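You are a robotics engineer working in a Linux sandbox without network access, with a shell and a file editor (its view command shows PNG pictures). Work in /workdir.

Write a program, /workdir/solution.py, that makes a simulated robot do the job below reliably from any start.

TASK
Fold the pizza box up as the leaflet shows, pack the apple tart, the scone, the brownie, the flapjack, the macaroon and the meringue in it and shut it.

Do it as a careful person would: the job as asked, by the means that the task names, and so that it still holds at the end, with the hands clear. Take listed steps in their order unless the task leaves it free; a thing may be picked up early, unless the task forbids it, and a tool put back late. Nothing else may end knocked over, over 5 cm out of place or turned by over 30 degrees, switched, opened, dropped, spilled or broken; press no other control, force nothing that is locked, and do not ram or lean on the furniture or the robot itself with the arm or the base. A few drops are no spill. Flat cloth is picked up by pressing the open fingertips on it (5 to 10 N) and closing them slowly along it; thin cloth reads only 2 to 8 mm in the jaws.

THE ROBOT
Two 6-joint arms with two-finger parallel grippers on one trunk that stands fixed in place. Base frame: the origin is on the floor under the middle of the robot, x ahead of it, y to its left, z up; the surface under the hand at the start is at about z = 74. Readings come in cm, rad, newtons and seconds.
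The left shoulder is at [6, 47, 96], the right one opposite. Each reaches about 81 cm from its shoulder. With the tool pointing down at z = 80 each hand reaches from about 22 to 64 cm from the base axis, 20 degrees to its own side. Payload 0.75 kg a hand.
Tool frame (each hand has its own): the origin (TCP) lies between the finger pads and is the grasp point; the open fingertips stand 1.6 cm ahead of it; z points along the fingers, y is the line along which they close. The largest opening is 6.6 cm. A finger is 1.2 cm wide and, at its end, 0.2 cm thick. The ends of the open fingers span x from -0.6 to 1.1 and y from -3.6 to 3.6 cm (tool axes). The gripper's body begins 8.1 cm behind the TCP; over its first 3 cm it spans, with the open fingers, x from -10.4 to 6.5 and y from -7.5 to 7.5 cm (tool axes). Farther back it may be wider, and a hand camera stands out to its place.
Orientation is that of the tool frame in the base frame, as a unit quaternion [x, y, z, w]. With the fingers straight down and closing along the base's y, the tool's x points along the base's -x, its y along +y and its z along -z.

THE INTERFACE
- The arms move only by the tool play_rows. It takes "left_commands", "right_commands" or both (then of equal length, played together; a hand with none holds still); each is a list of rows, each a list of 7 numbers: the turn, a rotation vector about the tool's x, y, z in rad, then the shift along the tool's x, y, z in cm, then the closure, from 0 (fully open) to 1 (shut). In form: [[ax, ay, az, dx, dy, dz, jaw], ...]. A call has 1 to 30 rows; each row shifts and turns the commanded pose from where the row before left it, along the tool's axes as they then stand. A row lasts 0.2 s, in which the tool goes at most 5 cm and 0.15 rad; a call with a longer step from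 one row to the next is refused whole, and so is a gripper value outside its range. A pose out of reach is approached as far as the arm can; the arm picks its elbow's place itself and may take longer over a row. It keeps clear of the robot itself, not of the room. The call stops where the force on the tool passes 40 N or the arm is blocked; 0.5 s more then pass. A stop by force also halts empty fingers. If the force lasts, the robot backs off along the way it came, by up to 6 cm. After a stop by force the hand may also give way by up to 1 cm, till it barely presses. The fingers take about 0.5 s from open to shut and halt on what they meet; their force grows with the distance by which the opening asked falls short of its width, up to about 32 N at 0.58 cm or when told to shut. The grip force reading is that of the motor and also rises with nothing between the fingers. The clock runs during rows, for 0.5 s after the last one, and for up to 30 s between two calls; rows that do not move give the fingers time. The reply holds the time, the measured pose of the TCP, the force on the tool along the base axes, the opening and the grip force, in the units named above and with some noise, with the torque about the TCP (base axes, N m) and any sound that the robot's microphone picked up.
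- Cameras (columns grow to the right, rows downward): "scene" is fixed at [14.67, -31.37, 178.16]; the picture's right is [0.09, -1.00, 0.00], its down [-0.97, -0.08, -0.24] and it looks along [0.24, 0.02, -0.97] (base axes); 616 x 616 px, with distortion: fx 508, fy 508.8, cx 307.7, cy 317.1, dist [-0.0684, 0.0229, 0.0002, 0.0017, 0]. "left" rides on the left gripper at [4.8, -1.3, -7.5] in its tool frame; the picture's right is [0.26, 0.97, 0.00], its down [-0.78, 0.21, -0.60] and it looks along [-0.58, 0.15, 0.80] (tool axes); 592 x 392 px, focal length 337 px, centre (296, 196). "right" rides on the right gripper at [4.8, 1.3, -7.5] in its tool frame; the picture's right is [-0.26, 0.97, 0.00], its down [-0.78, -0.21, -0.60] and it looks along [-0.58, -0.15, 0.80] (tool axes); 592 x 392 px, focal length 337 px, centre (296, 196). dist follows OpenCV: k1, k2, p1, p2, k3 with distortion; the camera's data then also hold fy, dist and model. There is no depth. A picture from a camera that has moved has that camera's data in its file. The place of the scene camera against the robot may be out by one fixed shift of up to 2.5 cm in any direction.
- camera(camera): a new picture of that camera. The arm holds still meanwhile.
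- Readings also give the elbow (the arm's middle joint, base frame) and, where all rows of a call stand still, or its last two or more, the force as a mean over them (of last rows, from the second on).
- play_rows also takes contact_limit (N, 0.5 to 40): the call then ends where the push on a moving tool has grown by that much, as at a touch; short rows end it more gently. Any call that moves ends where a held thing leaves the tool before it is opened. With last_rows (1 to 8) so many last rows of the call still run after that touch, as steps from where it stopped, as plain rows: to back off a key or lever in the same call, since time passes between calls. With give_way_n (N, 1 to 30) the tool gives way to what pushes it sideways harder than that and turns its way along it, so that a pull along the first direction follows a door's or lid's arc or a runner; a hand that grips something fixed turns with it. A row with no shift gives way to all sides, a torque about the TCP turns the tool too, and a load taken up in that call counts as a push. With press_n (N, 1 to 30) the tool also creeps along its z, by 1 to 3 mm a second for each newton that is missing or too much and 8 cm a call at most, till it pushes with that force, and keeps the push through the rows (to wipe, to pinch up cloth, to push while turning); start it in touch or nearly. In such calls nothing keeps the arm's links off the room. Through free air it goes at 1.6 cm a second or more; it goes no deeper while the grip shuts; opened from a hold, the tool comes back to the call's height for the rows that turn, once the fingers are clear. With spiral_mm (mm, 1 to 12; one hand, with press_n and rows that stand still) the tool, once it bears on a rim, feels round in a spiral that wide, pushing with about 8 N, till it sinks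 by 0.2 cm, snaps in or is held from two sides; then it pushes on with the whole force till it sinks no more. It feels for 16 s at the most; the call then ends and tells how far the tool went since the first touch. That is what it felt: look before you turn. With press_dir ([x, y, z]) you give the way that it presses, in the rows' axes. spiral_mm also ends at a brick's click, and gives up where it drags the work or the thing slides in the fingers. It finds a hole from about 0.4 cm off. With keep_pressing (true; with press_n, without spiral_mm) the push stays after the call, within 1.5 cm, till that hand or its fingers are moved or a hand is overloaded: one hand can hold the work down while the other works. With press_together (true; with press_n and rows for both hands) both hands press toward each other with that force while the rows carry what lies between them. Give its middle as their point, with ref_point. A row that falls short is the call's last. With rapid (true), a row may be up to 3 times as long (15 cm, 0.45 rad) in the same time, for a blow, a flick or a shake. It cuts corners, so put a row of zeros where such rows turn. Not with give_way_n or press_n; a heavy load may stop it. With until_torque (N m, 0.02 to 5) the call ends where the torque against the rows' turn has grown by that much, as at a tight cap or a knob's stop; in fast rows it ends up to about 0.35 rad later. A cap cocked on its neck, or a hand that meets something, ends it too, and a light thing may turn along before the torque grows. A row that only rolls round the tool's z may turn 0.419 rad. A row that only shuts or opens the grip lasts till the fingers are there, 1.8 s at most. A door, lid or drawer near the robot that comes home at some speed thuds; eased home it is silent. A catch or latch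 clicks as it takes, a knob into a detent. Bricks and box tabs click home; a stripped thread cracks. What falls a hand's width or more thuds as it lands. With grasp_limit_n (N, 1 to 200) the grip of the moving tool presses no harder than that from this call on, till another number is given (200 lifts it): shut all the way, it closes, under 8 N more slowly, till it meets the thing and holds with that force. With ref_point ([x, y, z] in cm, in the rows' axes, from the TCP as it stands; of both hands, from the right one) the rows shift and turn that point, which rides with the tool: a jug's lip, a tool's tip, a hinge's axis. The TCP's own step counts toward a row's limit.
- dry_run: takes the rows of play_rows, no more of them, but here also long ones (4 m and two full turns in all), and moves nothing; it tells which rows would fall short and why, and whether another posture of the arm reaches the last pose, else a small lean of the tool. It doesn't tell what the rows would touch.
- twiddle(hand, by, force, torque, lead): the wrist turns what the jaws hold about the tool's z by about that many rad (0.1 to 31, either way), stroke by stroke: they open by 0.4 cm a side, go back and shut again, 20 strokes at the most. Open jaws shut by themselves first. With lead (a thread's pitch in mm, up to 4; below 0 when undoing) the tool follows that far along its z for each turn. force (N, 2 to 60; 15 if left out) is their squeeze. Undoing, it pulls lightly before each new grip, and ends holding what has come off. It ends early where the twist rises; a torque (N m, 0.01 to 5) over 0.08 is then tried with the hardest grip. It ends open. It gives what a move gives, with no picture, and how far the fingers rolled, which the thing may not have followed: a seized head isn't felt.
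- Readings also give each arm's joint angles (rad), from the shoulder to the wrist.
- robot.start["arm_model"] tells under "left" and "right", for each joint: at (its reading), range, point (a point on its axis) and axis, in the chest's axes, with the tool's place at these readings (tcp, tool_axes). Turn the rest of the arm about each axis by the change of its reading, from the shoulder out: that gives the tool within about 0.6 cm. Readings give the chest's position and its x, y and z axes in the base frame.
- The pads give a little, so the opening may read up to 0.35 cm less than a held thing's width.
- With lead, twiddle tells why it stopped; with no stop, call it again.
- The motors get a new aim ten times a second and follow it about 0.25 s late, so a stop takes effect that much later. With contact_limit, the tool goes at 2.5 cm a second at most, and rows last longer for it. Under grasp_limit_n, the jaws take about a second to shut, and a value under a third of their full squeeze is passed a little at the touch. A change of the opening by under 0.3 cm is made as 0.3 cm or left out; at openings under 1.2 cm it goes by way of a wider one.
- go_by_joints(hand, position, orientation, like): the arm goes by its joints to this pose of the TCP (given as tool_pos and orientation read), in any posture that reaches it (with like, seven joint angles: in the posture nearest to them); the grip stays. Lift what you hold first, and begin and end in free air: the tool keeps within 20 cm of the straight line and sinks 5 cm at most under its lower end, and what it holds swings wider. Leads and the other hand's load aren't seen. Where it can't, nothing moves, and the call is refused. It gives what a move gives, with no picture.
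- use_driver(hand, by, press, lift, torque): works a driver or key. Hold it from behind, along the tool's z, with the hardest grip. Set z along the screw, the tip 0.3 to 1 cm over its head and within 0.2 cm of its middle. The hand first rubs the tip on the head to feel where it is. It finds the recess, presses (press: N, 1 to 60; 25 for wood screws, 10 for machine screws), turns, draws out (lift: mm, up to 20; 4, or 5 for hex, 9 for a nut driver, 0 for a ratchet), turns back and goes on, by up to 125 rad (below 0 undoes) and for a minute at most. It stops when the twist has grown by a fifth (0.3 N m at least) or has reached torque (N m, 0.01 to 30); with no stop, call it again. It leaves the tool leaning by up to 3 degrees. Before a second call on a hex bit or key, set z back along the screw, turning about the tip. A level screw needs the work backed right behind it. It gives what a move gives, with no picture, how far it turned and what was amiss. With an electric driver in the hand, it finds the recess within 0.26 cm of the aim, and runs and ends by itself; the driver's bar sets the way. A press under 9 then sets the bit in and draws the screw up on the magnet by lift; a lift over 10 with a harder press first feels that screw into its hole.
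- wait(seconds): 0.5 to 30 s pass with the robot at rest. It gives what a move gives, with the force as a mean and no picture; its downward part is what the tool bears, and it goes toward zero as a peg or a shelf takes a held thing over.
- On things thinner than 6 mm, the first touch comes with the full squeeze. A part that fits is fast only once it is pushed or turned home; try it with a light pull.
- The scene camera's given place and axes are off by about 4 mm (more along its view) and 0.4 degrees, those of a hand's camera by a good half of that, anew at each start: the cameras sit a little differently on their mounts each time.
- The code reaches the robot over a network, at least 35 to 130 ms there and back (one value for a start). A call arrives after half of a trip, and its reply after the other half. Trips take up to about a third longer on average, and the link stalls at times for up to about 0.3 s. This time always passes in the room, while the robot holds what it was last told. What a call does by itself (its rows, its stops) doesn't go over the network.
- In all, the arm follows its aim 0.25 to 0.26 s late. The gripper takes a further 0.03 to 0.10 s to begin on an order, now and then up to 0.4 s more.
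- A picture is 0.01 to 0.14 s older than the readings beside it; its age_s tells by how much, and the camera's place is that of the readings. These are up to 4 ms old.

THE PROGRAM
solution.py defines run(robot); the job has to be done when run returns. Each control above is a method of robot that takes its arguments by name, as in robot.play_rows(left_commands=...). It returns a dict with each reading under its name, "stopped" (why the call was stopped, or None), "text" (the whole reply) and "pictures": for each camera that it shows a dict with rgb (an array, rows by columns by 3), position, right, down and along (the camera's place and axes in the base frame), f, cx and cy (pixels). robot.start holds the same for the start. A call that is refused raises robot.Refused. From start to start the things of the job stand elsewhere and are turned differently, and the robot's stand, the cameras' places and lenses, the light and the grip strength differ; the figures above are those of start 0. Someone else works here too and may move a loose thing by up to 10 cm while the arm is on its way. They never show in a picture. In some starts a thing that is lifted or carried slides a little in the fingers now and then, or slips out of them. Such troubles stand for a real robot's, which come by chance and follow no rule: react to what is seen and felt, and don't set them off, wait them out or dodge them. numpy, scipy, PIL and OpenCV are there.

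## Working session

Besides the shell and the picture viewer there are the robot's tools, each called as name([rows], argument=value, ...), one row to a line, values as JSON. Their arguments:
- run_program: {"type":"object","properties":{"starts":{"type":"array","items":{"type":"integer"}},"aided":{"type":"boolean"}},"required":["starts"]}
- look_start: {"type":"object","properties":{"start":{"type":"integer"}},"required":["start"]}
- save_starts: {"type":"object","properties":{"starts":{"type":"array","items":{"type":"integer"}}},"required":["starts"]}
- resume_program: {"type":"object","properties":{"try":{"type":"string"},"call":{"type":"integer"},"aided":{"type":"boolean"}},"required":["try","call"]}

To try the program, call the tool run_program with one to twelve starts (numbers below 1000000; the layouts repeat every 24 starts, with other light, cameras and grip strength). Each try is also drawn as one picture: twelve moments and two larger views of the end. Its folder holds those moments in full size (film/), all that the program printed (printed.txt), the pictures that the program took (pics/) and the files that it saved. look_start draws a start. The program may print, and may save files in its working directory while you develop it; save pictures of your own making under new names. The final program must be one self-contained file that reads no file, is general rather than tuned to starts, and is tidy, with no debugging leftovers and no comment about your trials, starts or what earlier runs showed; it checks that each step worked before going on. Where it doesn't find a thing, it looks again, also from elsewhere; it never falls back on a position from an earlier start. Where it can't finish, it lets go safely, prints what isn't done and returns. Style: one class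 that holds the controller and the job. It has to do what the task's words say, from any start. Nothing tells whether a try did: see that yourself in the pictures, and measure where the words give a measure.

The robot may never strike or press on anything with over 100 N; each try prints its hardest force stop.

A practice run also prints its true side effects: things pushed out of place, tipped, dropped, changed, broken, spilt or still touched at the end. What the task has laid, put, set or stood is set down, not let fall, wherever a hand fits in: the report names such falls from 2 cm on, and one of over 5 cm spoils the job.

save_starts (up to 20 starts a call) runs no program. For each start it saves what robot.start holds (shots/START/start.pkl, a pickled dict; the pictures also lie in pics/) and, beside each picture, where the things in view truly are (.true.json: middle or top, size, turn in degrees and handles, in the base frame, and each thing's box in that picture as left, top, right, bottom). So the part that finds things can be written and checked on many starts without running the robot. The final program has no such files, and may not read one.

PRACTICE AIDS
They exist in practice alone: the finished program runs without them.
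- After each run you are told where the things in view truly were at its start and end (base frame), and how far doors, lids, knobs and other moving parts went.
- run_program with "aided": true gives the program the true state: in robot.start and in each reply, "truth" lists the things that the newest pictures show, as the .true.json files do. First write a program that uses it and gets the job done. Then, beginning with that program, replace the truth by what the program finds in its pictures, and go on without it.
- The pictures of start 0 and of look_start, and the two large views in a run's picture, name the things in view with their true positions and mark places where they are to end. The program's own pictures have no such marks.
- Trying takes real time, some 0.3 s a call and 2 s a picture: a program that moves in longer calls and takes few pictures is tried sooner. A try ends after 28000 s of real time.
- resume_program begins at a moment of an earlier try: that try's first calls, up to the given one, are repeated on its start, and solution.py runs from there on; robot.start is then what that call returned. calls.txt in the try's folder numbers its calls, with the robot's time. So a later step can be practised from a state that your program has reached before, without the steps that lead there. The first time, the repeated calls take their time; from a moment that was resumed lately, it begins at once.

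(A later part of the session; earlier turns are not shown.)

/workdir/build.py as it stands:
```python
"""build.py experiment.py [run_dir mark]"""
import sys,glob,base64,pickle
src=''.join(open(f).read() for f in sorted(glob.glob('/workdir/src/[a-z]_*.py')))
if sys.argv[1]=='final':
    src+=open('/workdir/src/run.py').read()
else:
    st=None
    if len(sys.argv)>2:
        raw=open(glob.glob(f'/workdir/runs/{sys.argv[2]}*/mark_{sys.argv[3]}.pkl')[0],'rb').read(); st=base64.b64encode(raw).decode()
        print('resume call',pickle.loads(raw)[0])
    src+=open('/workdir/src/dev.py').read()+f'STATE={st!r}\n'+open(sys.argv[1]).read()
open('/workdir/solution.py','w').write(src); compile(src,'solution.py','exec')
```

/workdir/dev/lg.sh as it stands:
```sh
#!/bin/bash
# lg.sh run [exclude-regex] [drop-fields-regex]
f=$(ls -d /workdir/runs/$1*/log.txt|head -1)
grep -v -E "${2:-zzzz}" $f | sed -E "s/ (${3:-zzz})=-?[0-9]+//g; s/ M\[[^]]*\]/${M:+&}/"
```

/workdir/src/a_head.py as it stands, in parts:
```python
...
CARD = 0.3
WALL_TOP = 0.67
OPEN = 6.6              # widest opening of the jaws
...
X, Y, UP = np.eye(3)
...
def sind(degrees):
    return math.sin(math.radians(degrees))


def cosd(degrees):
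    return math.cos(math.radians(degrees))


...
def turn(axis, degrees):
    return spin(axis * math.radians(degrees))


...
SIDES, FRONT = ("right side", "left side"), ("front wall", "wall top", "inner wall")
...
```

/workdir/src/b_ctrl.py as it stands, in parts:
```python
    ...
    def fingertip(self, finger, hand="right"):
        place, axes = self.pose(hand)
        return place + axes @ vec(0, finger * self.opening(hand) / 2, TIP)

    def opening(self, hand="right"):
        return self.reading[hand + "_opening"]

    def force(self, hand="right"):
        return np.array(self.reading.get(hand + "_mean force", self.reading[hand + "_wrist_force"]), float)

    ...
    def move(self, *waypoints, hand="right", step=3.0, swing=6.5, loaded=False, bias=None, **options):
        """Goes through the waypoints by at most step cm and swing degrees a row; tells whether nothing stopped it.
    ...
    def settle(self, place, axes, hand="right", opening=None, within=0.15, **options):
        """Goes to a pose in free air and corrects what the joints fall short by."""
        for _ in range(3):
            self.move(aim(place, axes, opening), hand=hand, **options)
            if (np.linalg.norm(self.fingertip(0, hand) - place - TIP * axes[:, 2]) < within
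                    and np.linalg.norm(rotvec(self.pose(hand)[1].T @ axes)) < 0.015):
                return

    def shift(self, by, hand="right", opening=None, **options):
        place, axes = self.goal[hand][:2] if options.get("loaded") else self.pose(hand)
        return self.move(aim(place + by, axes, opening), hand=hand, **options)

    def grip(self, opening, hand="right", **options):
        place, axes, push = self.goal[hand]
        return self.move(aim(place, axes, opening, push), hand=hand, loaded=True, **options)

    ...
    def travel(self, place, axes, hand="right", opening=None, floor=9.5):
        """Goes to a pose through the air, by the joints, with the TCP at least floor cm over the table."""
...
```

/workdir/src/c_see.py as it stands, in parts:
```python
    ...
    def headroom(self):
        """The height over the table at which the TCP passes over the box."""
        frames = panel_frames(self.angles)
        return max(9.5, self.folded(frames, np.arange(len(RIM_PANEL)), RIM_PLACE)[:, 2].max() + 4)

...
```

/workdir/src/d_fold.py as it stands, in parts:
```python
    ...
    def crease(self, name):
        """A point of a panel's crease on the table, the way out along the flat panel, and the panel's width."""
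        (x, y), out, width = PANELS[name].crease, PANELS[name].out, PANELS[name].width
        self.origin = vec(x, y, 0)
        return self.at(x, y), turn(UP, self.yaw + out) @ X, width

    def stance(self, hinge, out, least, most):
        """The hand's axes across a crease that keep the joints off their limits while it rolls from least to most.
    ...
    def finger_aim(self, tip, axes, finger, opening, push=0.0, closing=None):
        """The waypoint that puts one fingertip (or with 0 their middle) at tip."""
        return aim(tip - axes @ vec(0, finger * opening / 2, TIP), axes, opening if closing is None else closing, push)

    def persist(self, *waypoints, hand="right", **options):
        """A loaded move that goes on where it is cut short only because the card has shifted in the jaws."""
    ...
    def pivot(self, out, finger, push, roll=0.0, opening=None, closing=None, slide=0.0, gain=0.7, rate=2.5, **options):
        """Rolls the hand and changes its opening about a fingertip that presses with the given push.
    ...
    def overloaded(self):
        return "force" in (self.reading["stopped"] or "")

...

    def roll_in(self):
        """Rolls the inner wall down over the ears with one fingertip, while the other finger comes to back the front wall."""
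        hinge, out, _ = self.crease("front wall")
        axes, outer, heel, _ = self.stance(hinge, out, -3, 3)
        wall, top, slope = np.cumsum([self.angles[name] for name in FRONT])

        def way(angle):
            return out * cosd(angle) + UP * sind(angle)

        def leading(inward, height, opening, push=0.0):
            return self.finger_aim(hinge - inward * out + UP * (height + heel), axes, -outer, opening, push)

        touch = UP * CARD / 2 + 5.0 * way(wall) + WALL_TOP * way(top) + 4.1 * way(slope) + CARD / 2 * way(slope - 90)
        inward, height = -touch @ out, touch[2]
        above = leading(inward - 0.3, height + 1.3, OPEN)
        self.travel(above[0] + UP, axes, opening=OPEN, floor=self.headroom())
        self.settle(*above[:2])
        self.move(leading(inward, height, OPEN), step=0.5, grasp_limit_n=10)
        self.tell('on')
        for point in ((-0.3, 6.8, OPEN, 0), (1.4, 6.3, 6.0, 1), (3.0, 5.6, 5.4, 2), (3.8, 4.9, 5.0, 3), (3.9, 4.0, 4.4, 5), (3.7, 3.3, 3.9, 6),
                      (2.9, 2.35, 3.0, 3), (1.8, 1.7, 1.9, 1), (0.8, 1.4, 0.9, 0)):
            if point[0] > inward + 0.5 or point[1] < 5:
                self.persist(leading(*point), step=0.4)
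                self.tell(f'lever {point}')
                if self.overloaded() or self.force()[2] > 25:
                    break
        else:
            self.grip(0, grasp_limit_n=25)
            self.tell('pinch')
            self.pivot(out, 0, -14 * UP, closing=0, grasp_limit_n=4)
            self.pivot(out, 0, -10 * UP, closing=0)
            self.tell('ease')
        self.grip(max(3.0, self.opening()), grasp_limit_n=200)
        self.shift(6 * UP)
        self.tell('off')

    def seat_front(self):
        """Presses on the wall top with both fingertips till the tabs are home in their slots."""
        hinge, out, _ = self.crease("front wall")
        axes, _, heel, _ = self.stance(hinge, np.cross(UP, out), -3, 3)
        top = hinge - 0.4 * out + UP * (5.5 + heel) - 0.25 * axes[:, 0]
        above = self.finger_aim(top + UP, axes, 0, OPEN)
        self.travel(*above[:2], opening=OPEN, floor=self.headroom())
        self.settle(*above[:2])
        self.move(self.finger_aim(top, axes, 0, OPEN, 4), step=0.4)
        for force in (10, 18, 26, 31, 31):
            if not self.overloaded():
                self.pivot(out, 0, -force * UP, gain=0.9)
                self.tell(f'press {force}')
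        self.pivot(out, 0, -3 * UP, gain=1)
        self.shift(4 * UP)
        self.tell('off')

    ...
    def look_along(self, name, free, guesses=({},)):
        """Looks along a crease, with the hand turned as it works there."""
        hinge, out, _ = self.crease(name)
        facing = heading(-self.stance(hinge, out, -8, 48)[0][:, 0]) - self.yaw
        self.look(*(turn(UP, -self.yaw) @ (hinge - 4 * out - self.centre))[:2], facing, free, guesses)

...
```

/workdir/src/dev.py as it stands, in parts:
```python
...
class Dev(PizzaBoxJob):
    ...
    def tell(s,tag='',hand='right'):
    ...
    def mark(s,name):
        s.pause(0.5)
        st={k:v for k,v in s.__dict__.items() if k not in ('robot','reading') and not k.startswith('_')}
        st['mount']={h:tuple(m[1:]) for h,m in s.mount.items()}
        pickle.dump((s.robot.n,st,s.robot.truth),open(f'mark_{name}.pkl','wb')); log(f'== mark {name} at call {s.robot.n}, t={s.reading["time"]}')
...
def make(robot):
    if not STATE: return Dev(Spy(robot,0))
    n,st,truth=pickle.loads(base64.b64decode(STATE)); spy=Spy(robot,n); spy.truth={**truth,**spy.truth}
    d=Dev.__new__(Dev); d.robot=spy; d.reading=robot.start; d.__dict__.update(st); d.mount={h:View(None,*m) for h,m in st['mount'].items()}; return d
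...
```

```bash
cd /workdir; dev/lg.sh 081_start2 "level|calibrate|slid|astride|gripped" "Rs|Ls|Rbe|Lbe" | awk '/mark ears/,/time/' | sed -E 's/ box [0-9.,-]+//' | cut -c1-150 | head -170
```

```text
== mark ears at call 349, t=548.3
352 LOOK20 q 0.51 err [-0.06  0.04] -0.5 
   CHEAT pose
-- prise inner wall 0.0 t=551
363 pinch b -0.42: op 5.93/19 F[-1 12 26] [0. 1.2 0.5][0.1 -4.7 0.3] Rfe=73 Lfe=72
364 rolled -0 held -1: op 5.93/20 F[0 12 27] [-0.1 1.2 0.5][-0. -4.7 0.4] Rfe=73 Lfe=72
365 rolled 1 held 0: op 5.90/20 F[0 12 29] [-0. 1.2 0.5][-0. -4.7 0.5] Wt=2 Rfe=73 Iw=2 Lfe=72
366 rolled 3 held 2: op 5.90/19 F[-1 11 28] [-0.1 1.2 0.5][-0. -4.7 0.7] Wt=3 Rfe=73 Iw=3 Lfe=72
367 rolled 5 held 4: op 5.90/19 F[-1 12 28] [-0.1 1.2 0.5][-0. -4.7 0.9] Wt=4 Rfe=73 Iw=4 Lfe=72
368 rolled 7 held 6: op 5.88/19 F[-2 11 28] [-0.1 1.2 0.5][-0. -4.6 1.1] Wt=5 Rfe=73 Iw=5 Lfe=72
369 rolled 10 held 9: op 5.86/18 F[-1 10 31] [-0. 1.2 0.5][-0. -4.6 1.4] Wt=7 Rfe=73 Iw=7 Lfe=72
370 rolled 13 held 13: op 5.83/16 F[-2 11 28] [-0. 1.2 0.5][0. -4.5 1.8] Wt=9 Rfe=73 Iw=10 Lfe=72
371 rolled 17 held 16: op 5.81/16 F[-3 10 28] [-0. 1.2 0.5][0. -4.3 2.2] Wt=11 Rfe=73 Iw=12 Lfe=72
372 rolled 22 held 28: op 5.38/9 F[-1 10 19] [-0. 0.8 0.6][0. -4.2 2.5] Wt=13 Rfe=73 Iw=13 Lfe=72
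373 rolled 27 held 28: op 5.35/8 F[-2 7 20] [-0.1 0.8 0.6][-0. -4. 2.9] Wt=16 Rfe=73 Iw=16 Lfe=72
374 rolled 33 held 32: op 5.30/7 F[-1 6 21] [-0. 0.8 0.6][0. -3.7 3.4] Wt=17 Rfe=73 Iw=21 Lfe=72
375 rolled 39 held 38: op 5.16/5 F[0 5 19] [-0.1 0.7 0.6][-0. -3.4 3.8] Wt=18 Rfe=73 Iw=27 Lfe=72
376 rolled 45 held 44: op 4.99/4 F[-1 3 20] [0. 0.6 0.6][0.1 -3. 4.1] Wt=18 Rfe=73 Iw=32 Lfe=72
377 rolled 48 held 47: op 4.97/6 F[1 5 17] [0. 0.5 0.6][0.1 -2.8 4.3] Wt=17 Rfe=73 Iw=36 Lfe=72
380 off: op 6.60/0 F[0 0 -3] [0.4 0.6 4.3][0.5 -6. 4.9] Wt=4 Rfe=73 Iw=14 Lfe=72
383 LOOK21 q 0.58 err [-0.09  1.32] 0.1 Iw=66/14
   CHEAT inner wall 66 -> 18
   CHEAT pose
-- prise inner wall 17.5 t=593
393 pinch b -0.61: op 5.74/10 F[1 6 22] [-0. 1.4 0.5][0. -4.4 0.3] Wt=4 Rfe=73 Iw=14 Lfe=72
394 rolled 2 held 17: op 5.71/8 F[0 6 21] [-0. 1.4 0.5][0. -4.3 0.7] Wt=6 Rfe=73 Iw=17 Lfe=72
395 rolled 7 held 23: op 5.64/7 F[-1 5 20] [-0. 1.4 0.6][0. -4.2 1.2] Wt=8 Rfe=73 Iw=21 Lfe=72
396 rolled 13 held 30: op 5.40/7 F[-1 5 19] [-0. 1.2 0.5][0. -4.1 1.8] Wt=11 Rfe=73 Iw=26 Lfe=72
397 rolled 19 held 37: op 5.33/5 F[-4 1 21] [-0. 1.2 0.6][0. -3.8 2.3] Wt=14 Rfe=73 Iw=30 Lfe=72
398 rolled 25 held 44: op 4.99/4 F[0 4 12] [-0. 0.9 0.6][0. -3.6 2.7] Wt=16 Rfe=73 Iw=34 Lfe=72
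399 rolled 31 held 50: op 4.68/5 F[1 5 14] [-0. 0.5 0.6][0. -3.5 3. ] Wt=17 Rfe=73 Iw=37 Lfe=72
400 rolled 37 held 55: op 4.56/4 F[0 3 15] [0. 0.5 0.6][0. -3.2 3.4] Wt=15 Rfe=73 Iw=45 Lfe=72
401 rolled 43 held 60: op 4.51/5 F[0 3 15] [-0. 0.4 0.6][0. -2.9 3.7] Wt=15 Rfe=73 Iw=51 Lfe=72
402 rolled 48 held 64: op 4.46/4 F[1 4 15] [0.1 0.5 0.7][0.1 -2.5 4. ] Wt=15 Rfe=73 Iw=57 Lfe=72
405 off: op 6.60/0 F[0 0 -2] [0.4 0.5 5.6][0.4 -6. 6.3] Wt=5 Rfe=73 Iw=26 Lfe=72
408 LOOK22 q 0.58 err [-0.05  0.09] -0.4 Iw=34/26
-- crease_wall_top 18 t=632
414 down inset 1.6: op 6.58/0 F[0 2 18] [0.2 1.6 0.5][0.1 -5. 0.5] Wt=5 Rfe=73 Iw=26 Lfe=72
418 pinched: op 2.35/12 F[1 7 25] [0.2 1.6 0.5][0.2 -0.8 0.3] Wt=18 Rfe=73 Iw=62 Lfe=72
419 lift 2: op 2.30/17 F[0 7 38] [0.2 1.6 0.5][0.2 -0.7 0.4] Wt=23 Rfe=73 Iw=62 Lfe=72
420 lift 4: op 2.23/16 F[-1 7 31] [0.2 1.6 0.5][0.2 -0.7 0.5] Wt=32 Rfe=73 Iw=59 Lfe=72
421 lift 7: op 2.18/16 F[-1 7 31] [0.2 1.6 0.5][0.2 -0.6 0.6] Wt=39 Rfe=73 Iw=54 Lfe=72
422 lift 9: op 2.11/16 F[-1 8 30] [0.2 1.6 0.5][0.2 -0.5 0.7] Wt=48 Rfe=73 Iw=49 Lfe=72
423 lift 11: op 2.04/16 F[0 7 28] [0.2 1.6 0.5][0.2 -0.4 0.8] Wt=56 Rfe=73 Iw=44 Lfe=72
424 lift 13: op 1.97/16 F[-1 6 31] [0.1 1.6 0.5][0.1 -0.4 0.8] Wt=64 Rfe=73 Iw=40 Lfe=72
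429 pinched: op 2.11/16 F[0 7 32] [0.2 1.6 0.5][0.1 -0.5 0.3] Wt=47 Rfe=73 Iw=40 Lfe=72
430 lift 2: op 1.97/19 F[0 7 30] [0.1 1.6 0.5][0.1 -0.4 0.4] Wt=58 Rfe=73 Iw=38 Lfe=72
431 lift 4: op 1.90/19 F[0 8 28] [0.2 1.6 0.5][0.1 -0.3 0.5] Wt=68 Rfe=73 Iw=36 Lfe=72
432 lift 7: op 1.80/18 F[-1 7 30] [0.2 1.6 0.5][0.1 -0.2 0.5] Wt=79 Rfe=73 Iw=34 Lfe=72
434 off: op 4.46/0 F[0 0 -3] [0.3 1.8 7.1][0.2 -2.7 7. ] Wt=40 Rfe=72 Iw=33 Lfe=72
437 LOOK23 q 0.57 err [-0.11  1.64] 0.1 Iw=48/33
   CHEAT inner wall 48 -> 28
   CHEAT pose
-- fold_over wall top 72.5 172 t=677
441 down inset 4.0 to 166 lean 45: op 6.53/0 F[-1 1 20] [0. 3.9 0.5][-0. -2.6 0.5] Wt=40 Rfe=72 Iw=33 Lfe=72
445 fold 166 held 156: op 1.80/0 F[-1 3 15] [-0. 3.9 0.6][-0.1 2.6 1.9] Wt=104 Rfe=89 Iw=59 Lfe=89
446 fold 166 held 166: op 1.27/2 F[-2 2 17] [-0. 3.9 0.6][-0. 3. 1.5] Wt=112 Rfe=93 Iw=59 Lfe=93
447 folded: op 1.25/2 F[-3 2 17] [-0. 3.9 0.6][-0. 3. 1.5] Wt=112 Rfe=93 Iw=59 Lfe=93
450 off: op 6.58/0 F[0 0 -3] [0. 4.2 6.8][-0.1 -2.3 6.8] Wt=63 Rfe=73 Iw=33 Lfe=72
453 LOOK24 q 0.70 err [-0.01  0.11] -0.1 Iw=55/33
-- prise front wall 0.0 t=708
464 pinch b -0.18: op 5.45/8 F[-1 9 26] [0. 0.3 0.5][0.1 -5.1 0.2] Wt=79 Rfe=73 Iw=33 Lfe=72
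465 rolled -0 held 17: op 5.30/19 F[1 11 33] [-0. 0.3 0.5][0. -5. 0.4] Wt=90 Rfe=73 Iw=33 Lfe=72
466 rolled 1 held 18: op 5.30/18 F[-1 12 30] [-0. 0.2 0.5][-0. -5.1 0.4] Fw=2 Wt=90 Rfe=73 Iw=33 Lfe=72
467 rolled 3 held 21: op 5.28/18 F[-2 11 28] [-0. 0.3 0.5][0. -5. 0.6] Fw=4 Wt=90 Rfe=73 Iw=33 Lfe=72
468 rolled 5 held 22: op 5.28/18 F[-2 11 29] [-0. 0.2 0.5][0. -5. 0.8] Fw=7 Wt=90 Rfe=73 Iw=33 Lfe=72
469 rolled 7 held 24: op 5.28/18 F[0 12 28] [-0. 0.2 0.5][-0. -5. 1.1] Fw=9 Wt=90 Rfe=73 Iw=33 Lfe=72
470 rolled 10 held 28: op 5.26/18 F[0 11 28] [-0. 0.3 0.6][-0. -4.9 1.4] Fw=12 Wt=90 Rfe=73 Iw=32 Lfe=72
471 rolled 13 held 31: op 5.23/17 F[-4 10 29] [-0.1 0.3 0.5][-0. -4.8 1.6] Fw=16 Wt=90 Rfe=73 Iw=31 Lfe=75
472 rolled 17 held 34: op 5.23/16 F[-3 10 22] [-0. 0.3 0.6][0. -4.8 2. ] Fw=20 Wt=90 Rfe=73 Iw=30 Lfe=79
473 rolled 22 held 43: op 4.99/12 F[-2 9 23] [-0. 0. 0.6][0. -4.6 2.3] Fw=23 Wt=89 Rfe=74 Iw=29 Lfe=79
474 rolled 27 held 47: op 4.90/10 F[0 8 22] [-0. -0.1 0.6][0. -4.5 2.7] Fw=28 Wt=89 Rfe=76 Iw=28 Lfe=82
475 rolled 33 held 52: op 4.90/9 F[0 7 21] [-0. -0. 0.6][0. -4.2 3.2] Fw=34 Wt=88 Rfe=80 Iw=27 Lfe=88
476 rolled 39 held 56: op 4.90/9 F[0 5 20] [0. -0. 0.6][0. -3.9 3.6] Fw=40 Wt=88 Rfe=84 Iw=26 Lfe=93
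477 rolled 45 held 60: op 4.90/7 F[-1 3 19] [0. 0. 0.6][0. -3.5 4. ] Fw=46 Wt=86 Rfe=87 Iw=26 Lfe=98
478 rolled 48 held 61: op 4.97/6 F[1 4 16] [0. 0. 0.6][0. -3.4 4.2] Fw=49 Wt=86 Rfe=88 Iw=25 Lfe=100
481 off: op 6.60/0 F[0 -1 -3] [0.7 -0.1 4.4][0.8 -6.7 5. ] Fw=21 Wt=63 Rfe=73 Iw=34 Lfe=72
484 LOOK25 q 0.69 err [0.04 0.13] -0.2 Fw=33/21 Iw=38/34
   CHEAT front wall 33 -> 21
   CHEAT inner wall 38 -> 52
-- prise front wall 21.2 t=752
494 pinch b -0.58: op 5.26/7 F[-1 3 24] [-0.1 0.7 0.5][-0.1 -4.5 0.3] Fw=22 Wt=63 Rfe=73 Iw=34 Lfe=72
495 rolled 3 held 35: op 5.21/5 F[1 3 20] [-0.1 0.8 0.6][-0.1 -4.4 0.8] Fw=27 Wt=63 Rfe=73 Iw=34 Lfe=72
496 rolled 9 held 44: op 4.87/4 F[-1 3 20] [-0.1 0.6 0.5][-0.1 -4.2 1.3] Fw=36 Wt=63 Rfe=75 Iw=34 Lfe=73
497 rolled 15 held 52: op 4.58/5 F[-3 3 16] [-0.1 0.3 0.5][-0.1 -4.1 1.7] Fw=42 Wt=63 Rfe=76 Iw=34 Lfe=74
498 rolled 21 held 59: op 4.30/5 F[1 4 15] [-0.1 0.1 0.6][-0.1 -3.9 2.1] Fw=48 Wt=63 Rfe=78 Iw=34 Lfe=76
499 rolled 27 held 65: op 4.27/4 F[0 4 15] [-0.1 0.1 0.6][-0.1 -3.7 2.5] Fw=54 Wt=63 Rfe=80 Iw=32 Lfe=78
500 rolled 33 held 71: op 4.15/7 F[0 3 16] [-0.1 0. 0.6][-0.1 -3.4 2.9] Fw=60 Wt=63 Rfe=82 Iw=31 Lfe=84
501 rolled 39 held 75: op 4.15/6 F[-1 3 17] [-0.1 0. 0.6][-0.1 -3.2 3.2] Fw=66 Wt=63 Rfe=84 Iw=30 Lfe=92
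502 rolled 45 held 81: op 4.13/6 F[0 3 15] [0. 0.1 0.7][-0. -2.9 3.6] Fw=73 Wt=61 Rfe=88 Iw=30 Lfe=98
503 rolled 48 held 83: op 4.13/5 F[0 2 16] [-0. 0.1 0.7][-0. -2.7 3.7] Fw=76 Wt=60 Rfe=91 Iw=30 Lfe=102
  [505] STOP row 2: the force on the tool passed its limit at 40 N (the readings ar
506 off: op 5.16/0 F[3 0 -3] [-0. -0.5 6.8][-0. -4. 10.6] Fw=38 Wt=64 Rfe=74 Iw=29 Lfe=72
509 LOOK26 q 0.72 err [-0.02  0.25] 0.2 Fw=47/38 Iw=34/29
   CHEAT front wall 47 -> 38
   CHEAT inner wall 34 -> 47
== mark creased at call 510, t=800.5
-- roll_in t=800
515 on: op 6.60/0 F[0 0 2] [0. -1.7 7.2][0. -8.3 7.3] Fw=38 Wt=64 Rfe=74 Iw=29 Lfe=72
516 lever (-0.3, 6.8, 6.6, 0): op 6.60/0 F[2 2 1] [-0. -0.9 6.8][-0. -7.5 6.8] Fw=38 Wt=69 Rfe=74 Iw=34 Lfe=72
517 lever (1.4, 6.3, 6.0, 1): op 5.95/0 F[3 3 3] [-0.1 0.3 6.5][-0.1 -5.6 6.5] Fw=48 Wt=71 Rfe=84 Iw=36 Lfe=90
518 lever (3.0, 5.6, 5.4, 2): op 5.33/0 F[-1 0 9] [-0.1 2.1 5.8][-0.1 -3.2 5.8] Fw=65 Wt=74 Rfe=106 Iw=37 Lfe=118
519 lever (3.8, 4.9, 5.0, 3): op 5.02/0 F[-5 2 21] [-0.1 2.6 5.3][-0.1 -2.5 5.3] Fw=69 Wt=76 Rfe=106 Iw=38 Lfe=124
  [520] STOP row 3: the force on the tool passed its limit at 47 N (the readings ar
520 lever (3.9, 4.0, 4.4, 5): op 4.39/0 F[-3 0 10] [-0.1 2.5 5.3][-0.1 -1.9 5.4] Fw=69 Wt=75 Rfe=89 Iw=39 Lfe=124
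522 off: op 4.39/0 F[0 0 -3] [-0.4 2.5 11.6][-0.4 -1.9 11.6] Fw=38 Wt=64 Rfe=87 Iw=34 Lfe=76
525 LOOK27 q 0.77 err [ 0.04 -0.05] -0.1 Fw=40/38 Iw=44/34
-- roll_in t=818
530 on: op 6.60/0 F[1 1 2] [-0.1 -1. 7.2][-0.1 -7.6 7.2] Fw=38 Wt=65 Rfe=87 Iw=34 Lfe=76
531 lever (-0.3, 6.8, 6.6, 0): op 6.58/0 F[1 1 2] [-0.1 -0.4 6.8][-0.1 -7. 6.8] Fw=40 Wt=71 Rfe=87 Iw=34 Lfe=76
532 lever (1.4, 6.3, 6.0, 1): op 5.95/0 F[1 1 4] [-0.1 1.1 6.2][-0.1 -4.8 6.2] Fw=51 Wt=75 Rfe=88 Iw=37 Lfe=94
533 lever (3.0, 5.6, 5.4, 2): op 5.33/0 F[2 1 4] [-0.1 2.5 5.6][0. -2.8 5.6] Fw=64 Wt=76 Rfe=88 Iw=38 Lfe=112
534 lever (3.8, 4.9, 5.0, 3): op 4.99/0 F[-4 3 18] [-0.1 3. 5.3][-0.1 -2. 5.3] Fw=68 Wt=72 Rfe=89 Iw=44 Lfe=118
  [535] STOP row 3: the force on the tool passed its limit at 55 N (the readings ar
535 lever (3.9, 4.0, 4.4, 5): op 4.66/9 F[-4 0 11] [-0.1 3. 5.3][-0.1 -1.7 5.3] Fw=69 Wt=71 Rfe=88 Iw=45 Lfe=117
537 off: op 4.73/0 F[3 1 -1] [-0.4 2.9 11.8][-0.4 -1.9 11.8] Fw=38 Wt=64 Rfe=86 Iw=33 Lfe=76
540 LOOK28 q 0.75 err [-0.01  0.17] -0.1 Fw=45/38 Iw=38/33
   CHEAT inner wall 38 -> 47
-- roll_in t=838
543 on: op 6.60/0 F[1 1 2] [-0.2 -0.7 7.1][-0.2 -7.3 7.1] Fw=38 Wt=68 Rfe=86 Iw=34 Lfe=76
544 lever (1.4, 6.3, 6.0, 1): op 6.19/0 F[0 1 6] [-0.2 0.9 6.4][-0.2 -5.3 6.4] Fw=49 Wt=74 Rfe=87 Iw=37 Lfe=90
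545 lever (3.0, 5.6, 5.4, 2): op 5.45/0 F[-1 2 4] [-0.2 2.3 5.7][-0.1 -3.2 5.7] Fw=62 Wt=77 Rfe=88 Iw=38 Lfe=111
546 lever (3.8, 4.9, 5.0, 3): op 5.09/0 F[-5 2 19] [-0.2 2.7 5.4][-0.2 -2.4 5.4] Fw=66 Wt=72 Rfe=92 Iw=44 Lfe=115
  [547] STOP row 3: the force on the tool passed its limit at 44 N (the readings ar
547 lever (3.9, 4.0, 4.4, 5): op 4.63/0 F[-3 0 10] [-0.2 2.8 5.3][-0.2 -1.9 5.3] Fw=68 Wt=69 Rfe=92 Iw=48 Lfe=117
549 off: op 4.63/0 F[0 0 -3] [-0.5 2.7 11.8][-0.5 -1.9 11.8] Fw=38 Wt=64 Rfe=86 Iw=33 Lfe=76
552 LOOK29 q 0.77 err [ 0.02 -0.3 ] -0.0 Fw=36/38 Iw=48/33
-- roll_in t=854
555 on: op 6.60/0 F[0 1 2] [-0.3 -1.2 7. ][-0.3 -7.8 7. ] Fw=38 Wt=66 Rfe=86 Iw=34 Lfe=76
556 lever (-0.3, 6.8, 6.6, 0): op 6.60/0 F[3 2 -1] [-0.3 -0.6 6.9][-0.2 -7.2 6.9] Fw=40 Wt=69 Rfe=86 Iw=34 Lfe=76
557 lever (1.4, 6.3, 6.0, 1): op 5.98/0 F[2 2 1] [-0.4 0.4 6.6][-0.4 -5.6 6.6] Fw=45 Wt=73 Rfe=87 Iw=36 Lfe=82
558 lever (3.0, 5.6, 5.4, 2): op 5.35/0 F[1 0 6] [-0.3 2. 5.8][-0.3 -3.4 5.8] Fw=59 Wt=77 Rfe=88 Iw=38 Lfe=104
559 lever (3.8, 4.9, 5.0, 3): op 5.02/0 F[-4 4 24] [-0.3 2.3 5.5][-0.3 -2.7 5.5] Fw=62 Wt=70 Rfe=90 Iw=48 Lfe=108
  [560] STOP row 3: the force on the tool passed its limit at 41 N (the readings ar
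560 lever (3.9, 4.0, 4.4, 5): op 4.37/0 F[-3 0 10] [-0.3 2.3 5.5][-0.3 -2. 5.5] Fw=63 Wt=66 Rfe=93 Iw=52 Lfe=108
562 off: op 4.37/0 F[0 0 -3] [-0.7 2.3 11.8][-0.7 -2.1 11.8] Fw=38 Wt=64 Rfe=86 Iw=33 Lfe=76
565 LOOK30 q 0.71 err [0.02 0.05] -0.0 Fw=43/38 Iw=40/33
-- roll_in t=881
570 on: op 6.58/0 F[1 0 2] [0.1 -1.1 7.3][0.1 -7.6 7.3] Fw=38 Wt=64 Rfe=86 Iw=33 Lfe=76
571 lever (-0.3, 6.8, 6.6, 0): op 6.58/0 F[1 1 2] [0.1 -0.5 6.8][0.1 -7. 6.8] Fw=39 Wt=71 Rfe=86 Iw=34 Lfe=76
572 lever (1.4, 6.3, 6.0, 1): op 5.95/0 F[0 1 4] [0.1 1. 6.2][0.1 -4.9 6.3] Fw=52 Wt=74 Rfe=87 Iw=37 Lfe=94
573 lever (3.0, 5.6, 5.4, 2): op 5.30/0 F[0 2 6] [0.1 2.5 5.5][0.1 -2.8 5.5] Fw=66 Wt=77 Rfe=91 Iw=38 Lfe=114
574 lever (3.8, 4.9, 5.0, 3): op 4.94/0 F[-6 4 26] [0.1 2.8 5.3][0.1 -2.1 5.3] Fw=69 Wt=74 Rfe=94 Iw=42 Lfe=118
576 off: op 4.99/0 F[0 0 -2] [0.1 3.6 10.7][0.1 -1.4 10.7] Fw=38 Wt=64 Rfe=87 Iw=33 Lfe=76
579 LOOK31 q 0.71 err [-0.   0.1] 0.1 Fw=43/38 Iw=40/33
   CHEAT inner wall 40 -> 47
UNFINISHED the front wall is not locked
time 934.6
```

```bash
cd /workdir; grep -l click runs/*/log.txt runs/*/printed.txt 2>/dev/null; for f in $(grep -l "lever" runs/0[5-7]*/log.txt); do echo $f $(grep -c lever $f) $(grep -c click $f); done
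```

```text
runs/062_start9/log.txt
runs/079_start12/log.txt 99 0
runs/079_start14/log.txt 97 0
runs/079_start21/log.txt 108 0
```

```bash
cd /workdir; ls runs/062_start9 runs/061_start9; cut -c1-200 runs/062_start9/log.txt | head -60; for r in 058 059 060 061; do echo == $r; ls runs/${r}_start9 | tr '\n' ' '; tail -25 runs/${r}_start9/log.txt | cut -c1-200; done
```

```text
runs/061_start9:
calls.txt
film
film.png
log.txt
pics
printed.txt
solution.py

runs/062_start9:
calls.txt
film
film.png
log.txt
mark_caught.pkl
mark_seated.pkl
pics
printed.txt
solution.py
423 ease: op 0.90/6 F[2 -1 7] M[-0. 0.1 0. ] [0.2 0.8 1.4][0.2 -0.1 1.4] box 41.7,-57.1,184.8 Rs=88 Wt=73 Iw=107 Fw=90 Ls=88
424 ease: op 0.90/6 F[1 0 7] M[-0. 0. 0.] [0.2 0.8 1.4][0.2 -0.1 1.3] box 41.7,-57.1,184.8 Rs=88 Wt=74 Iw=106 Fw=90 Ls=88
425 open: op 3.00/0 F[3 0 -1] M[0. 0.2 -0. ] [0.8 1.9 1. ][0.7 -1.1 1. ] box 41.7,-57.0,184.6 Rs=88 Wt=74 Iw=105 Fw=90 Ls=88
426 up: op 3.00/0 F[0 0 -2] M[-0. -0. 0.] [0.7 1.9 7.4][0.6 -1.1 7.4] box 41.7,-57.0,184.6 Rs=88 Wt=74 Iw=105 Fw=90 Ls=88
432 above: op 6.61/0 F[0 -1 -2] M[0. -0. 0.] [-3.3 0.4 6.4][3.4 0.4 6.5] box 41.7,-57.0,184.6 Rs=88 Wt=74 Iw=105 Fw=90 Ls=88
433 touch: op 6.58/0 F[-1 -1 6] M[-0. -0. -0.] [-3.2 0.2 5.5][3.4 0.2 5.5] box 41.7,-57.0,184.6 Rs=89 Wt=77 Iw=102 Fw=90 Ls=89
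  [434] !! heard: click, click
434 press 10: op 6.58/0 F[0 0 12] M[-0.1 -0.3 0. ] [-3.2 0.2 5.4][3.4 0.2 5.4] box 41.7,-57.0,184.6 Rs=89 Wt=81 Iw=98 Fw=90 Ls=89
435 press 18: op 6.58/0 F[0 -1 16] M[-0.1 -0.6 0.1] [-3.2 0.2 5.4][3.4 0.2 5.4] box 41.7,-57.0,184.8 Rs=89 Wt=81 Iw=98 Fw=90 Ls=89
436 press 26: op 6.61/0 F[2 0 21] M[-0. -0.6 -0. ] [-3.2 0.2 5.4][3.4 0.2 5.4] box 41.7,-57.0,184.8 Rs=89 Wt=84 Iw=95 Fw=90 Ls=89
437 press 33: op 6.61/0 F[5 0 22] M[0. -0.7 0. ] [-3.2 0.3 5.4][3.4 0.3 5.3] box 41.7,-57.0,184.6 Rs=89 Wt=86 Iw=93 Fw=90 Ls=89
438 press 33: op 6.61/0 F[1 0 29] M[-0.1 -0.8 0. ] [-3.2 0.3 5.3][3.4 0.3 5.3] box 41.7,-57.0,184.6 Rs=89 Wt=90 Iw=89 Fw=90 Ls=89
439 off: op 6.61/0 F[0 0 -3] M[-0. -0.1 0. ] [-2.5 0.3 7.3][4.1 0.2 7.7] box 41.0,-57.1,185.4 Rs=89 Wt=91 Iw=89 Fw=89 Ls=89
440 seated: op 6.61/0 F[0 0 -3] M[0. -0.1 0. ] [-2.5 0.3 7.3][4.1 0.2 7.7] box 41.0,-57.1,185.4 Rs=89 Wt=91 Iw=89 Fw=89 Ls=89
== 058
calls.txt film film.png log.txt mark_down.pkl mark_led.pkl pics printed.txt solution.py 374 above: op 6.58/0 F[0 0 0] M[0. -0.1 0.1] [-0.1 -2.3 7.8][-0. -8.4 5.6] box 42.6,-48.4,182.9 Rs=82 Wt=47 Iw=38 Fw=41 Ls=82
375 lead (41.1, 46.9, 126.5): op 6.58/0 F[1 0 2] M[-0. 0.1 -0.1] [0. -1.8 7.2][0.1 -7.9 5. ] box 42.6,-48.4,182.9 Rs=82 Wt=47 Iw=38 Fw=41 Ls=82
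376 lead (50, 54, 148): op 6.58/0 F[3 3 -1] M[-0. 0. -0.] [0. -0.3 6.7][0.1 -6.5 4.5] box 42.6,-48.4,182.9 Rs=80 Wt=54 Iw=42 Fw=47 Ls=81
377 lead (62, 56, 166): op 6.16/0 F[4 4 -1] M[-0.1 0.1 -0.1] [0. 0.9 6.3][0.1 -4.9 4.2] box 42.7,-48.7,182.6 Rs=80 Wt=58 Iw=45 Fw=54 Ls=80
378 lead (72, 56, 178): op 5.57/0 F[4 3 1] M[-0.2 0.1 -0.1] [0. 1.9 6. ][0.1 -3.3 4.1] box 42.7,-48.7,182.6 Rs=80 Wt=58 Iw=46 Fw=63 Ls=80
379 lead (82, 56, 186): op 4.98/0 F[2 2 1] M[-0.1 0.1 -0.1] [-0. 2.9 5.6][0. -1.8 3.9] box 42.7,-48.8,182.8 Rs=82 Wt=57 Iw=47 Fw=72 Ls=82
380 lead (90, 55, 191): op 4.42/2 F[2 4 3] M[-0.1 0.1 -0.1] [-0. 2.9 5.4][0. -1.3 3.9] box 42.8,-49.2,182.8 Rs=83 Wt=57 Iw=47 Fw=76 Ls=83
381 over: op 4.42/2 F[3 4 2] M[-0. 0.1 -0.1] [-0. 3. 5.3][0.1 -1.1 3.8] box 42.8,-49.6,182.9 Rs=84 Wt=57 Iw=47 Fw=78 Ls=84
383 z 5.3: op 4.37/0 F[2 2 -1] M[-0. -0.1 0. ] [0.1 2.7 5.4][0.1 -1.4 3.9] box 42.8,-50.1,183.2 Rs=84 Wt=58 Iw=48 Fw=74 Ls=84
384 z 5.6: op 4.37/0 F[2 1 -2] M[0. -0.1 0.1] [0.1 2.1 5.6][0.1 -2. 4.1] box 42.8,-50.7,183.3 Rs=84 Wt=58 Iw=48 Fw=68 Ls=84
385 z 5.9: op 4.37/0 F[2 1 -2] M[-0.1 -0. 0. ] [0.1 1.6 5.9][0.1 -2.6 4.4] box 42.8,-51.4,183.5 Rs=83 Wt=58 Iw=47 Fw=63 Ls=83
386 z 5.4: op 4.42/3 F[-4 -1 12] M[-0.4 0.2 -0.1] [0. 1.8 5.7][-0. -2.4 4.2] box 42.8,-51.4,183.5 Rs=83 Wt=55 Iw=52 Fw=65 Ls=83
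387 z 4.9: op 4.42/2 F[-1 -1 8] M[-0.2 0.1 -0.1] [0. 2. 5.][-0. -2.2 3.5] box 42.8,-51.4,183.5 Rs=88 Wt=60 Iw=56 Fw=66 Ls=88
388 z 5.3: op 4.37/0 F[1 0 -2] M[-0.1 -0. -0. ] [0. 1.9 5.2][-0. -2.2 3.7] box 42.8,-51.4,183.5 Rs=88 Wt=60 Iw=55 Fw=64 Ls=88
389 z 5.7: op 4.37/1 F[2 1 -2] M[0. -0.1 0. ] [-0. 1.7 5.6][-0. -2.4 4.1] box 42.7,-51.5,183.8 Rs=85 Wt=60 Iw=50 Fw=63 Ls=85
390 z 5.2: op 4.37/0 F[-2 0 6] M[-0.2 0.1 -0.1] [-0.1 1.7 5.6][-0.2 -2.4 4. ] box 42.7,-51.5,183.9 Rs=85 Wt=60 Iw=50 Fw=63 Ls=85
391 z 4.7: op 4.42/2 F[-2 -2 8] M[-0.2 0.1 -0.1] [-0. 1.9 4.9][-0.1 -2.2 3.4] box 42.8,-51.5,183.6 Rs=89 Wt=62 Iw=56 Fw=65 Ls=89
392 z 4.3: op 4.45/3 F[-6 -1 17] M[-0.5 0.1 -0.2] [-0. 2. 4.8][-0.1 -2.2 3.2] box 42.8,-51.5,183.6 Rs=90 Wt=59 Iw=60 Fw=66 Ls=90
== 059
calls.txt film film.png log.txt mark_pushed.pkl pics printed.txt solution.py 394 push: op 4.40/2 F[-1 6 18] M[-0.5 0.1 -0.2] [-0. 2.1 4.8][-0.1 -2. 3.2] box 42.8,-51.5,183.6 Rs=90 Wt=56 Iw=63 Fw=67 Ls=90
395 push: op 4.37/0 F[1 2 6] M[-0. -0. 0.] [0.1 3. 4.4][0. -1.1 2.9] box 42.7,-51.6,183.8 Rs=92 Wt=60 Iw=59 Fw=75 Ls=92
396 push: op 4.42/1 F[3 4 9] M[-0.2 0.1 0. ] [0.1 3.2 4.2][0. -0.9 2.6] box 42.6,-51.8,184.1 Rs=92 Wt=61 Iw=59 Fw=76 Ls=89
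397 push: op 4.45/2 F[2 5 9] M[-0.2 0.1 0. ] [0.1 3.3 4.1][0. -0.8 2.5] box 42.6,-52.1,184.1 Rs=92 Wt=59 Iw=61 Fw=77 Ls=89
398 push: op 4.45/3 F[1 5 12] M[-0.1 -0. 0. ] [0.2 3.4 4. ][0.1 -0.7 2.4] box 42.6,-52.8,183.8 Rs=92 Wt=57 Iw=64 Fw=78 Ls=89
399 push: op 4.45/3 F[2 7 13] M[-0.2 0.1 -0. ] [0.1 3.5 3.9][0.1 -0.6 2.3] box 42.6,-52.8,183.8 Rs=92 Wt=55 Iw=66 Fw=80 Ls=88
400 push: op 4.48/3 F[1 5 10] M[-0.1 0. -0. ] [0.2 3.6 3.8][0. -0.6 2.2] box 42.5,-53.8,183.5 Rs=92 Wt=55 Iw=66 Fw=80 Ls=88
401 push: op 4.45/3 F[2 5 11] M[-0.1 0.1 -0. ] [0.1 3.6 3.7][0. -0.6 2.1] box 42.5,-53.8,183.5 Rs=92 Wt=55 Iw=66 Fw=81 Ls=88
402 push: op 4.48/4 F[1 7 13] M[-0.2 0. -0.1] [0.1 3.7 3.6][0. -0.5 2. ] box 42.5,-53.8,183.5 Rs=92 Wt=55 Iw=68 Fw=82 Ls=87
403 push: op 4.48/4 F[3 5 12] M[-0.1 0.1 -0.1] [0.1 3.7 3.5][0. -0.4 1.9] box 42.4,-54.6,183.3 Rs=92 Wt=54 Iw=69 Fw=83 Ls=87
404 push: op 4.48/4 F[0 4 12] M[-0.1 0.1 -0. ] [0.2 3.7 3.4][0.1 -0.5 1.8] box 42.5,-55.3,183.2 Rs=92 Wt=54 Iw=70 Fw=84 Ls=87
405 push: op 4.48/4 F[1 7 14] M[-0.1 0.1 -0.1] [0.2 3.8 3.3][0.1 -0.4 1.6] box 42.5,-55.3,183.2 Rs=92 Wt=54 Iw=71 Fw=84 Ls=86
== 060
calls.txt film film.png log.txt mark_leant.pkl mark_pinched.pkl pics printed.txt solution.py 408 lean: op 4.00/5 F[5 3 7] M[0. 0. 0.] [0.2 3.5 2.8][0. -0.3 1.6] box 42.3,-56.1,182.8 Rfe=97 Rs=92 Wt=47 Iw=86 Fw=87 Ls=85
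  [409] STOP row 5: the held thing left the tool; the commanded pose is now the mea
410 lean: op 3.36/2 F[0 0 1] M[0. 0.1 -0.1] [0.3 3. 2. ][0.1 -0.3 1.2] box 42.0,-56.6,183.0 Rfe=89 Rs=87 Wt=65 Iw=80 Fw=88 Ls=87
  [411] STOP row 5: the held thing left the tool; the commanded pose is now the mea
412 lean: op 2.74/2 F[1 0 1] M[0. 0.1 -0. ] [0.3 2.5 1.5][0.2 -0.2 1. ] box 41.8,-56.9,183.6 Rfe=89 Rs=88 Wt=70 Iw=85 Fw=88 Ls=88
  [413] STOP row 4: the held thing left the tool; the commanded pose is now the mea
414 lean: op 2.07/2 F[1 0 1] M[0. 0.1 -0. ] [0.3 1.8 1.1][0.2 -0.2 0.9] box 41.6,-57.2,184.1 Rfe=90 Rs=88 Wt=75 Iw=90 Fw=89 Ls=88
416 close 3.2: op 2.63/2 F[3 0 -2] M[-0.1 0.1 -0. ] [0.2 2.6 2.5][0.2 -0.1 2.5] box 41.9,-57.4,183.9 z74.8 t3 Rfe=89 Rs=88 Wt=74 Iw=82 Fw=88 Ls=88
417 close 2.6: op 2.10/2 F[2 0 -1] M[0. 0. -0.] [0.2 2. 2.5][0.2 -0.1 2.5] box 41.9,-57.3,184.0 z74.8 t3 Rfe=90 Rs=88 Wt=77 Iw=87 Fw=88 Ls=88
418 close 2.0: op 1.68/6 F[1 -1 1] M[-0. 0. 0.] [0.2 1.6 2.1][0.2 -0.1 2.1] box 41.9,-57.3,184.2 z74.5 t2 Rfe=90 Rs=88 Wt=77 Iw=92 Fw=89 Ls=88
419 close 1.4: op 1.46/17 F[1 -1 2] M[-0.2 0. 0. ] [0.3 1.4 1.8][0.2 -0. 1.8] box 41.9,-57.2,183.9 z74.4 t1 Rfe=90 Rs=88 Wt=74 Iw=98 Fw=89 Ls=88
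420 close 0.9: op 1.23/16 F[0 0 1] M[-0.1 0. -0. ] [0.3 1.2 1.6][0.2 -0. 1.6] box 41.9,-57.1,184.2 z74.3 t1 Rfe=90 Rs=88 Wt=71 Iw=104 Fw=89 Ls=88
421 pinch: op 0.81/32 F[0 0 0] M[0.1 0. 0. ] [0.2 0.8 1.6][0.2 -0. 1.6] box 41.9,-57.0,184.6 z74.4 t0 Rfe=90 Rs=88 Wt=72 Iw=108 Fw=90 Ls=88
422 pinched: op 0.81/32 F[0 0 1] M[0.1 0.1 -0. ] [0.3 0.8 1.6][0.2 -0. 1.6] box 41.9,-57.0,184.5 z74.4 t0 Rfe=90 Rs=88 Wt=72 Iw=108 Fw=90 Ls=88
424 open: op 2.55/1 F[1 0 2] M[-0.1 0.1 0. ] [0.3 2.4 1.6][0.2 -0.2 1.6] box 41.8,-56.4,184.5 Rfe=89 Rs=88 Wt=68 Iw=89 Fw=88 Ls=88
425 open: op 4.51/0 F[0 0 1] M[0. -0. 0.] [0.3 2.2 1.5][0.1 -2.3 1.6] box 41.8,-57.4,184.5 Rfe=84 Rs=84 Wt=39 Iw=65 Fw=60 Ls=84
== 061
calls.txt film film.png log.txt pics printed.txt solution.py 423 push 8: op 0.81/32 F[1 0 2] M[0.1 -0.2 0. ] [0.3 0.8 1.4][0.3 -0.1 1.4] box 41.8,-57.0,184.5 Rs=88 Wt=72 Iw=108 Fw=90 Ls=88
424 push 16: op 0.81/32 F[4 0 11] M[0.1 0.3 0.1] [0.2 0.8 1.4][0.2 -0.1 1.4] box 41.8,-57.0,184.6 Rs=88 Wt=72 Iw=108 Fw=90 Ls=88
425 push 24: op 0.81/32 F[3 -1 17] M[0.1 0.4 0. ] [0.2 0.8 1.4][0.2 -0.1 1.4] box 41.7,-57.0,184.6 Rs=88 Wt=73 Iw=108 Fw=90 Ls=88
426 push 30: op 0.81/32 F[2 0 23] M[0.1 0.4 0.1] [0.2 0.8 1.3][0.2 -0. 1.3] box 41.7,-57.0,184.6 Rs=88 Wt=73 Iw=107 Fw=90 Ls=88
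427 grip 20: op 0.84/20 F[-2 0 15] M[0.2 -0.1 0. ] [0.2 0.8 1.3][0.2 -0.1 1.3] box 41.7,-57.0,184.6 Rs=88 Wt=74 Iw=106 Fw=90 Ls=88
428 grip 12: op 0.87/14 F[-2 0 12] M[0. -0.1 0. ] [0.2 0.8 1.3][0.2 -0.1 1.3] box 41.7,-57.0,184.6 Rs=88 Wt=75 Iw=105 Fw=90 Ls=88
429 grip 8: op 0.87/10 F[1 0 10] M[0. -0. 0.] [0.2 0.8 1.3][0.2 -0.1 1.3] box 41.7,-57.0,184.6 Rs=89 Wt=75 Iw=105 Fw=90 Ls=89
430 grip 5: op 0.90/6 F[0 0 8] M[-0. 0.1 0. ] [0.2 0.8 1.2][0.2 -0.1 1.2] box 41.7,-57.0,184.6 Rs=89 Wt=76 Iw=104 Fw=90 Ls=89
431 grip 3: op 0.92/4 F[1 0 4] M[-0. -0.1 0. ] [0.3 0.8 1.1][0.2 -0.1 1.1] box 41.7,-57.0,184.8 Rs=89 Wt=76 Iw=104 Fw=90 Ls=89
433 open: op 1.04/1 F[2 -1 -4] M[0. -0.1 -0. ] [0.4 0.9 1.2][0.3 -0.1 1.2] box 41.7,-57.1,184.6 Rs=89 Wt=76 Iw=103 Fw=90 Ls=89
434 open: op 1.54/0 F[1 0 -2] M[0. 0. -0.] [0.4 1.1 1.2][0.3 -0.5 1.2] box 41.7,-57.1,184.6 Rs=89 Wt=76 Iw=103 Fw=90 Ls=89
435 open: op 2.52/0 F[1 0 -1] M[0. 0. 0.] [0.4 1.6 1.2][0.3 -0.9 1.2] box 41.7,-57.1,184.6 Rs=89 Wt=76 Iw=103 Fw=90 Ls=89
```

```bash
cd /workdir; grep -h -o -E "(Rfe|Lfe)=[0-9]+" runs/05[2-7]_start9/log.txt | sort | uniq -c | sort -k1nr | head -8 | tr '\n' ' '; python3 - <<'EOF'
p='/workdir/src/d_fold.py'; s=open(p).read()
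def rep(a,b,n=1):
    global s
    assert s.count(a)>=1,a
    s=s.replace(a,b,n)
a=s.index('    def roll_in('); b=s.index('    def seat_front(')
s=s[:a]+'''    def roll_in(self):
        """Rolls the inner wall down over the ears with one fingertip, while the other one pushes the front wall upright.

        The box slides along ahead of the hand: only its friction holds the wall up till the inner wall is past the ears."""
        hinge, out, _ = self.crease("front wall")
        axes, outer, heel, _ = self.stance(hinge - 3 * out, out, -20, 3)
        wall, top, slope = np.cumsum([self.angles[name] for name in FRONT])

        def way(angle):
            return out * cosd(angle) + UP * sind(angle)

        def leading(inward, height, opening, roll=20, push=0.0):
            return self.finger_aim(hinge - inward * out + UP * (height + heel), turn(np.cross(out, UP), -roll) @ axes, -outer, opening, push)

        touch = UP * CARD / 2 + 5.0 * way(wall) + WALL_TOP * way(top) + 4.1 * way(slope) + CARD / 2 * way(slope - 90)
        inward, height = -touch @ out, touch[2]
        above = leading(inward - 0.3, height + 1.3, OPEN)
        self.travel(above[0] + UP, above[1], opening=OPEN, floor=self.headroom())
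        self.settle(*above[:2])
        self.move(leading(inward, height, OPEN), step=0.5, grasp_limit_n=10)
        self.tell('on')
        for point in ROLL_IN:
            if point[0] > inward + 0.5:
                self.persist(leading(*point), step=0.4)
                self.tell(f'lever {point}')
                if self.overloaded() or self.force()[2] > 22:
                    break
        else:
            self.grip(0, grasp_limit_n=25)
            self.tell('pinch')
            self.pivot(out, 0, -14 * UP, closing=0, grasp_limit_n=4)
            self.pivot(out, 0, -10 * UP, closing=0)
            self.tell('ease')
        self.centre = self.centre - out * max((hinge - self.fingertip(outer)) @ out, 0)
        self.grip(max(3.0, self.opening()), grasp_limit_n=200)
        self.shift(6 * UP)
        self.tell('off')

'''+s[b:]
rep("(hinge - 4 * out - self.centre)","(hinge + 2 * out - self.centre)")
open(p,'w').write(s)
EOF
cat > tmp/e.py <<'EOF'
ROLL_IN=((-0.3,6.7,6.6),(0.9,6.3,6.1),(1.9,6.05,5.5),(2.9,5.85,5.0),(3.9,5.7,4.5),(5.2,5.45,4.4),(6.5,5.1,4.4,20,1),(7.6,4.7,4.4,20,2),(8.4,4.2,4.4,20,3),(9.0,3.6,4.3,20,4),(9.3,2.9,4.0,17,4),(8.6,2.1,3.3,13,3),(7.9,1.6,2.5,10,2),(7.2,1.3,1.7,5,1),(6.4,1.3,0.9,0))
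def run(robot):
    d=make(robot)
    d.look_along("front wall", {"front wall": (21, 55), "inner wall": (0, 90)})
    d.roll_in(); d.mark('rolled')
    d.look_along("front wall", {"front wall": (21, 96), "inner wall": (12, 120)}, (dict.fromkeys(FRONT, 90.0), {"wall top": 50.0}))
    if d.angles['front wall']>80: d.seat_front()
EOF
python3 build.py tmp/e.py 081_start2 creased
```

```text
     62 Lfe=74      35 Rfe=73      24 Rfe=72       8 Rfe=89       7 Rfe=74       4 Rfe=77       3 Lfe=127       3 Lfe=130 resume call 510
```

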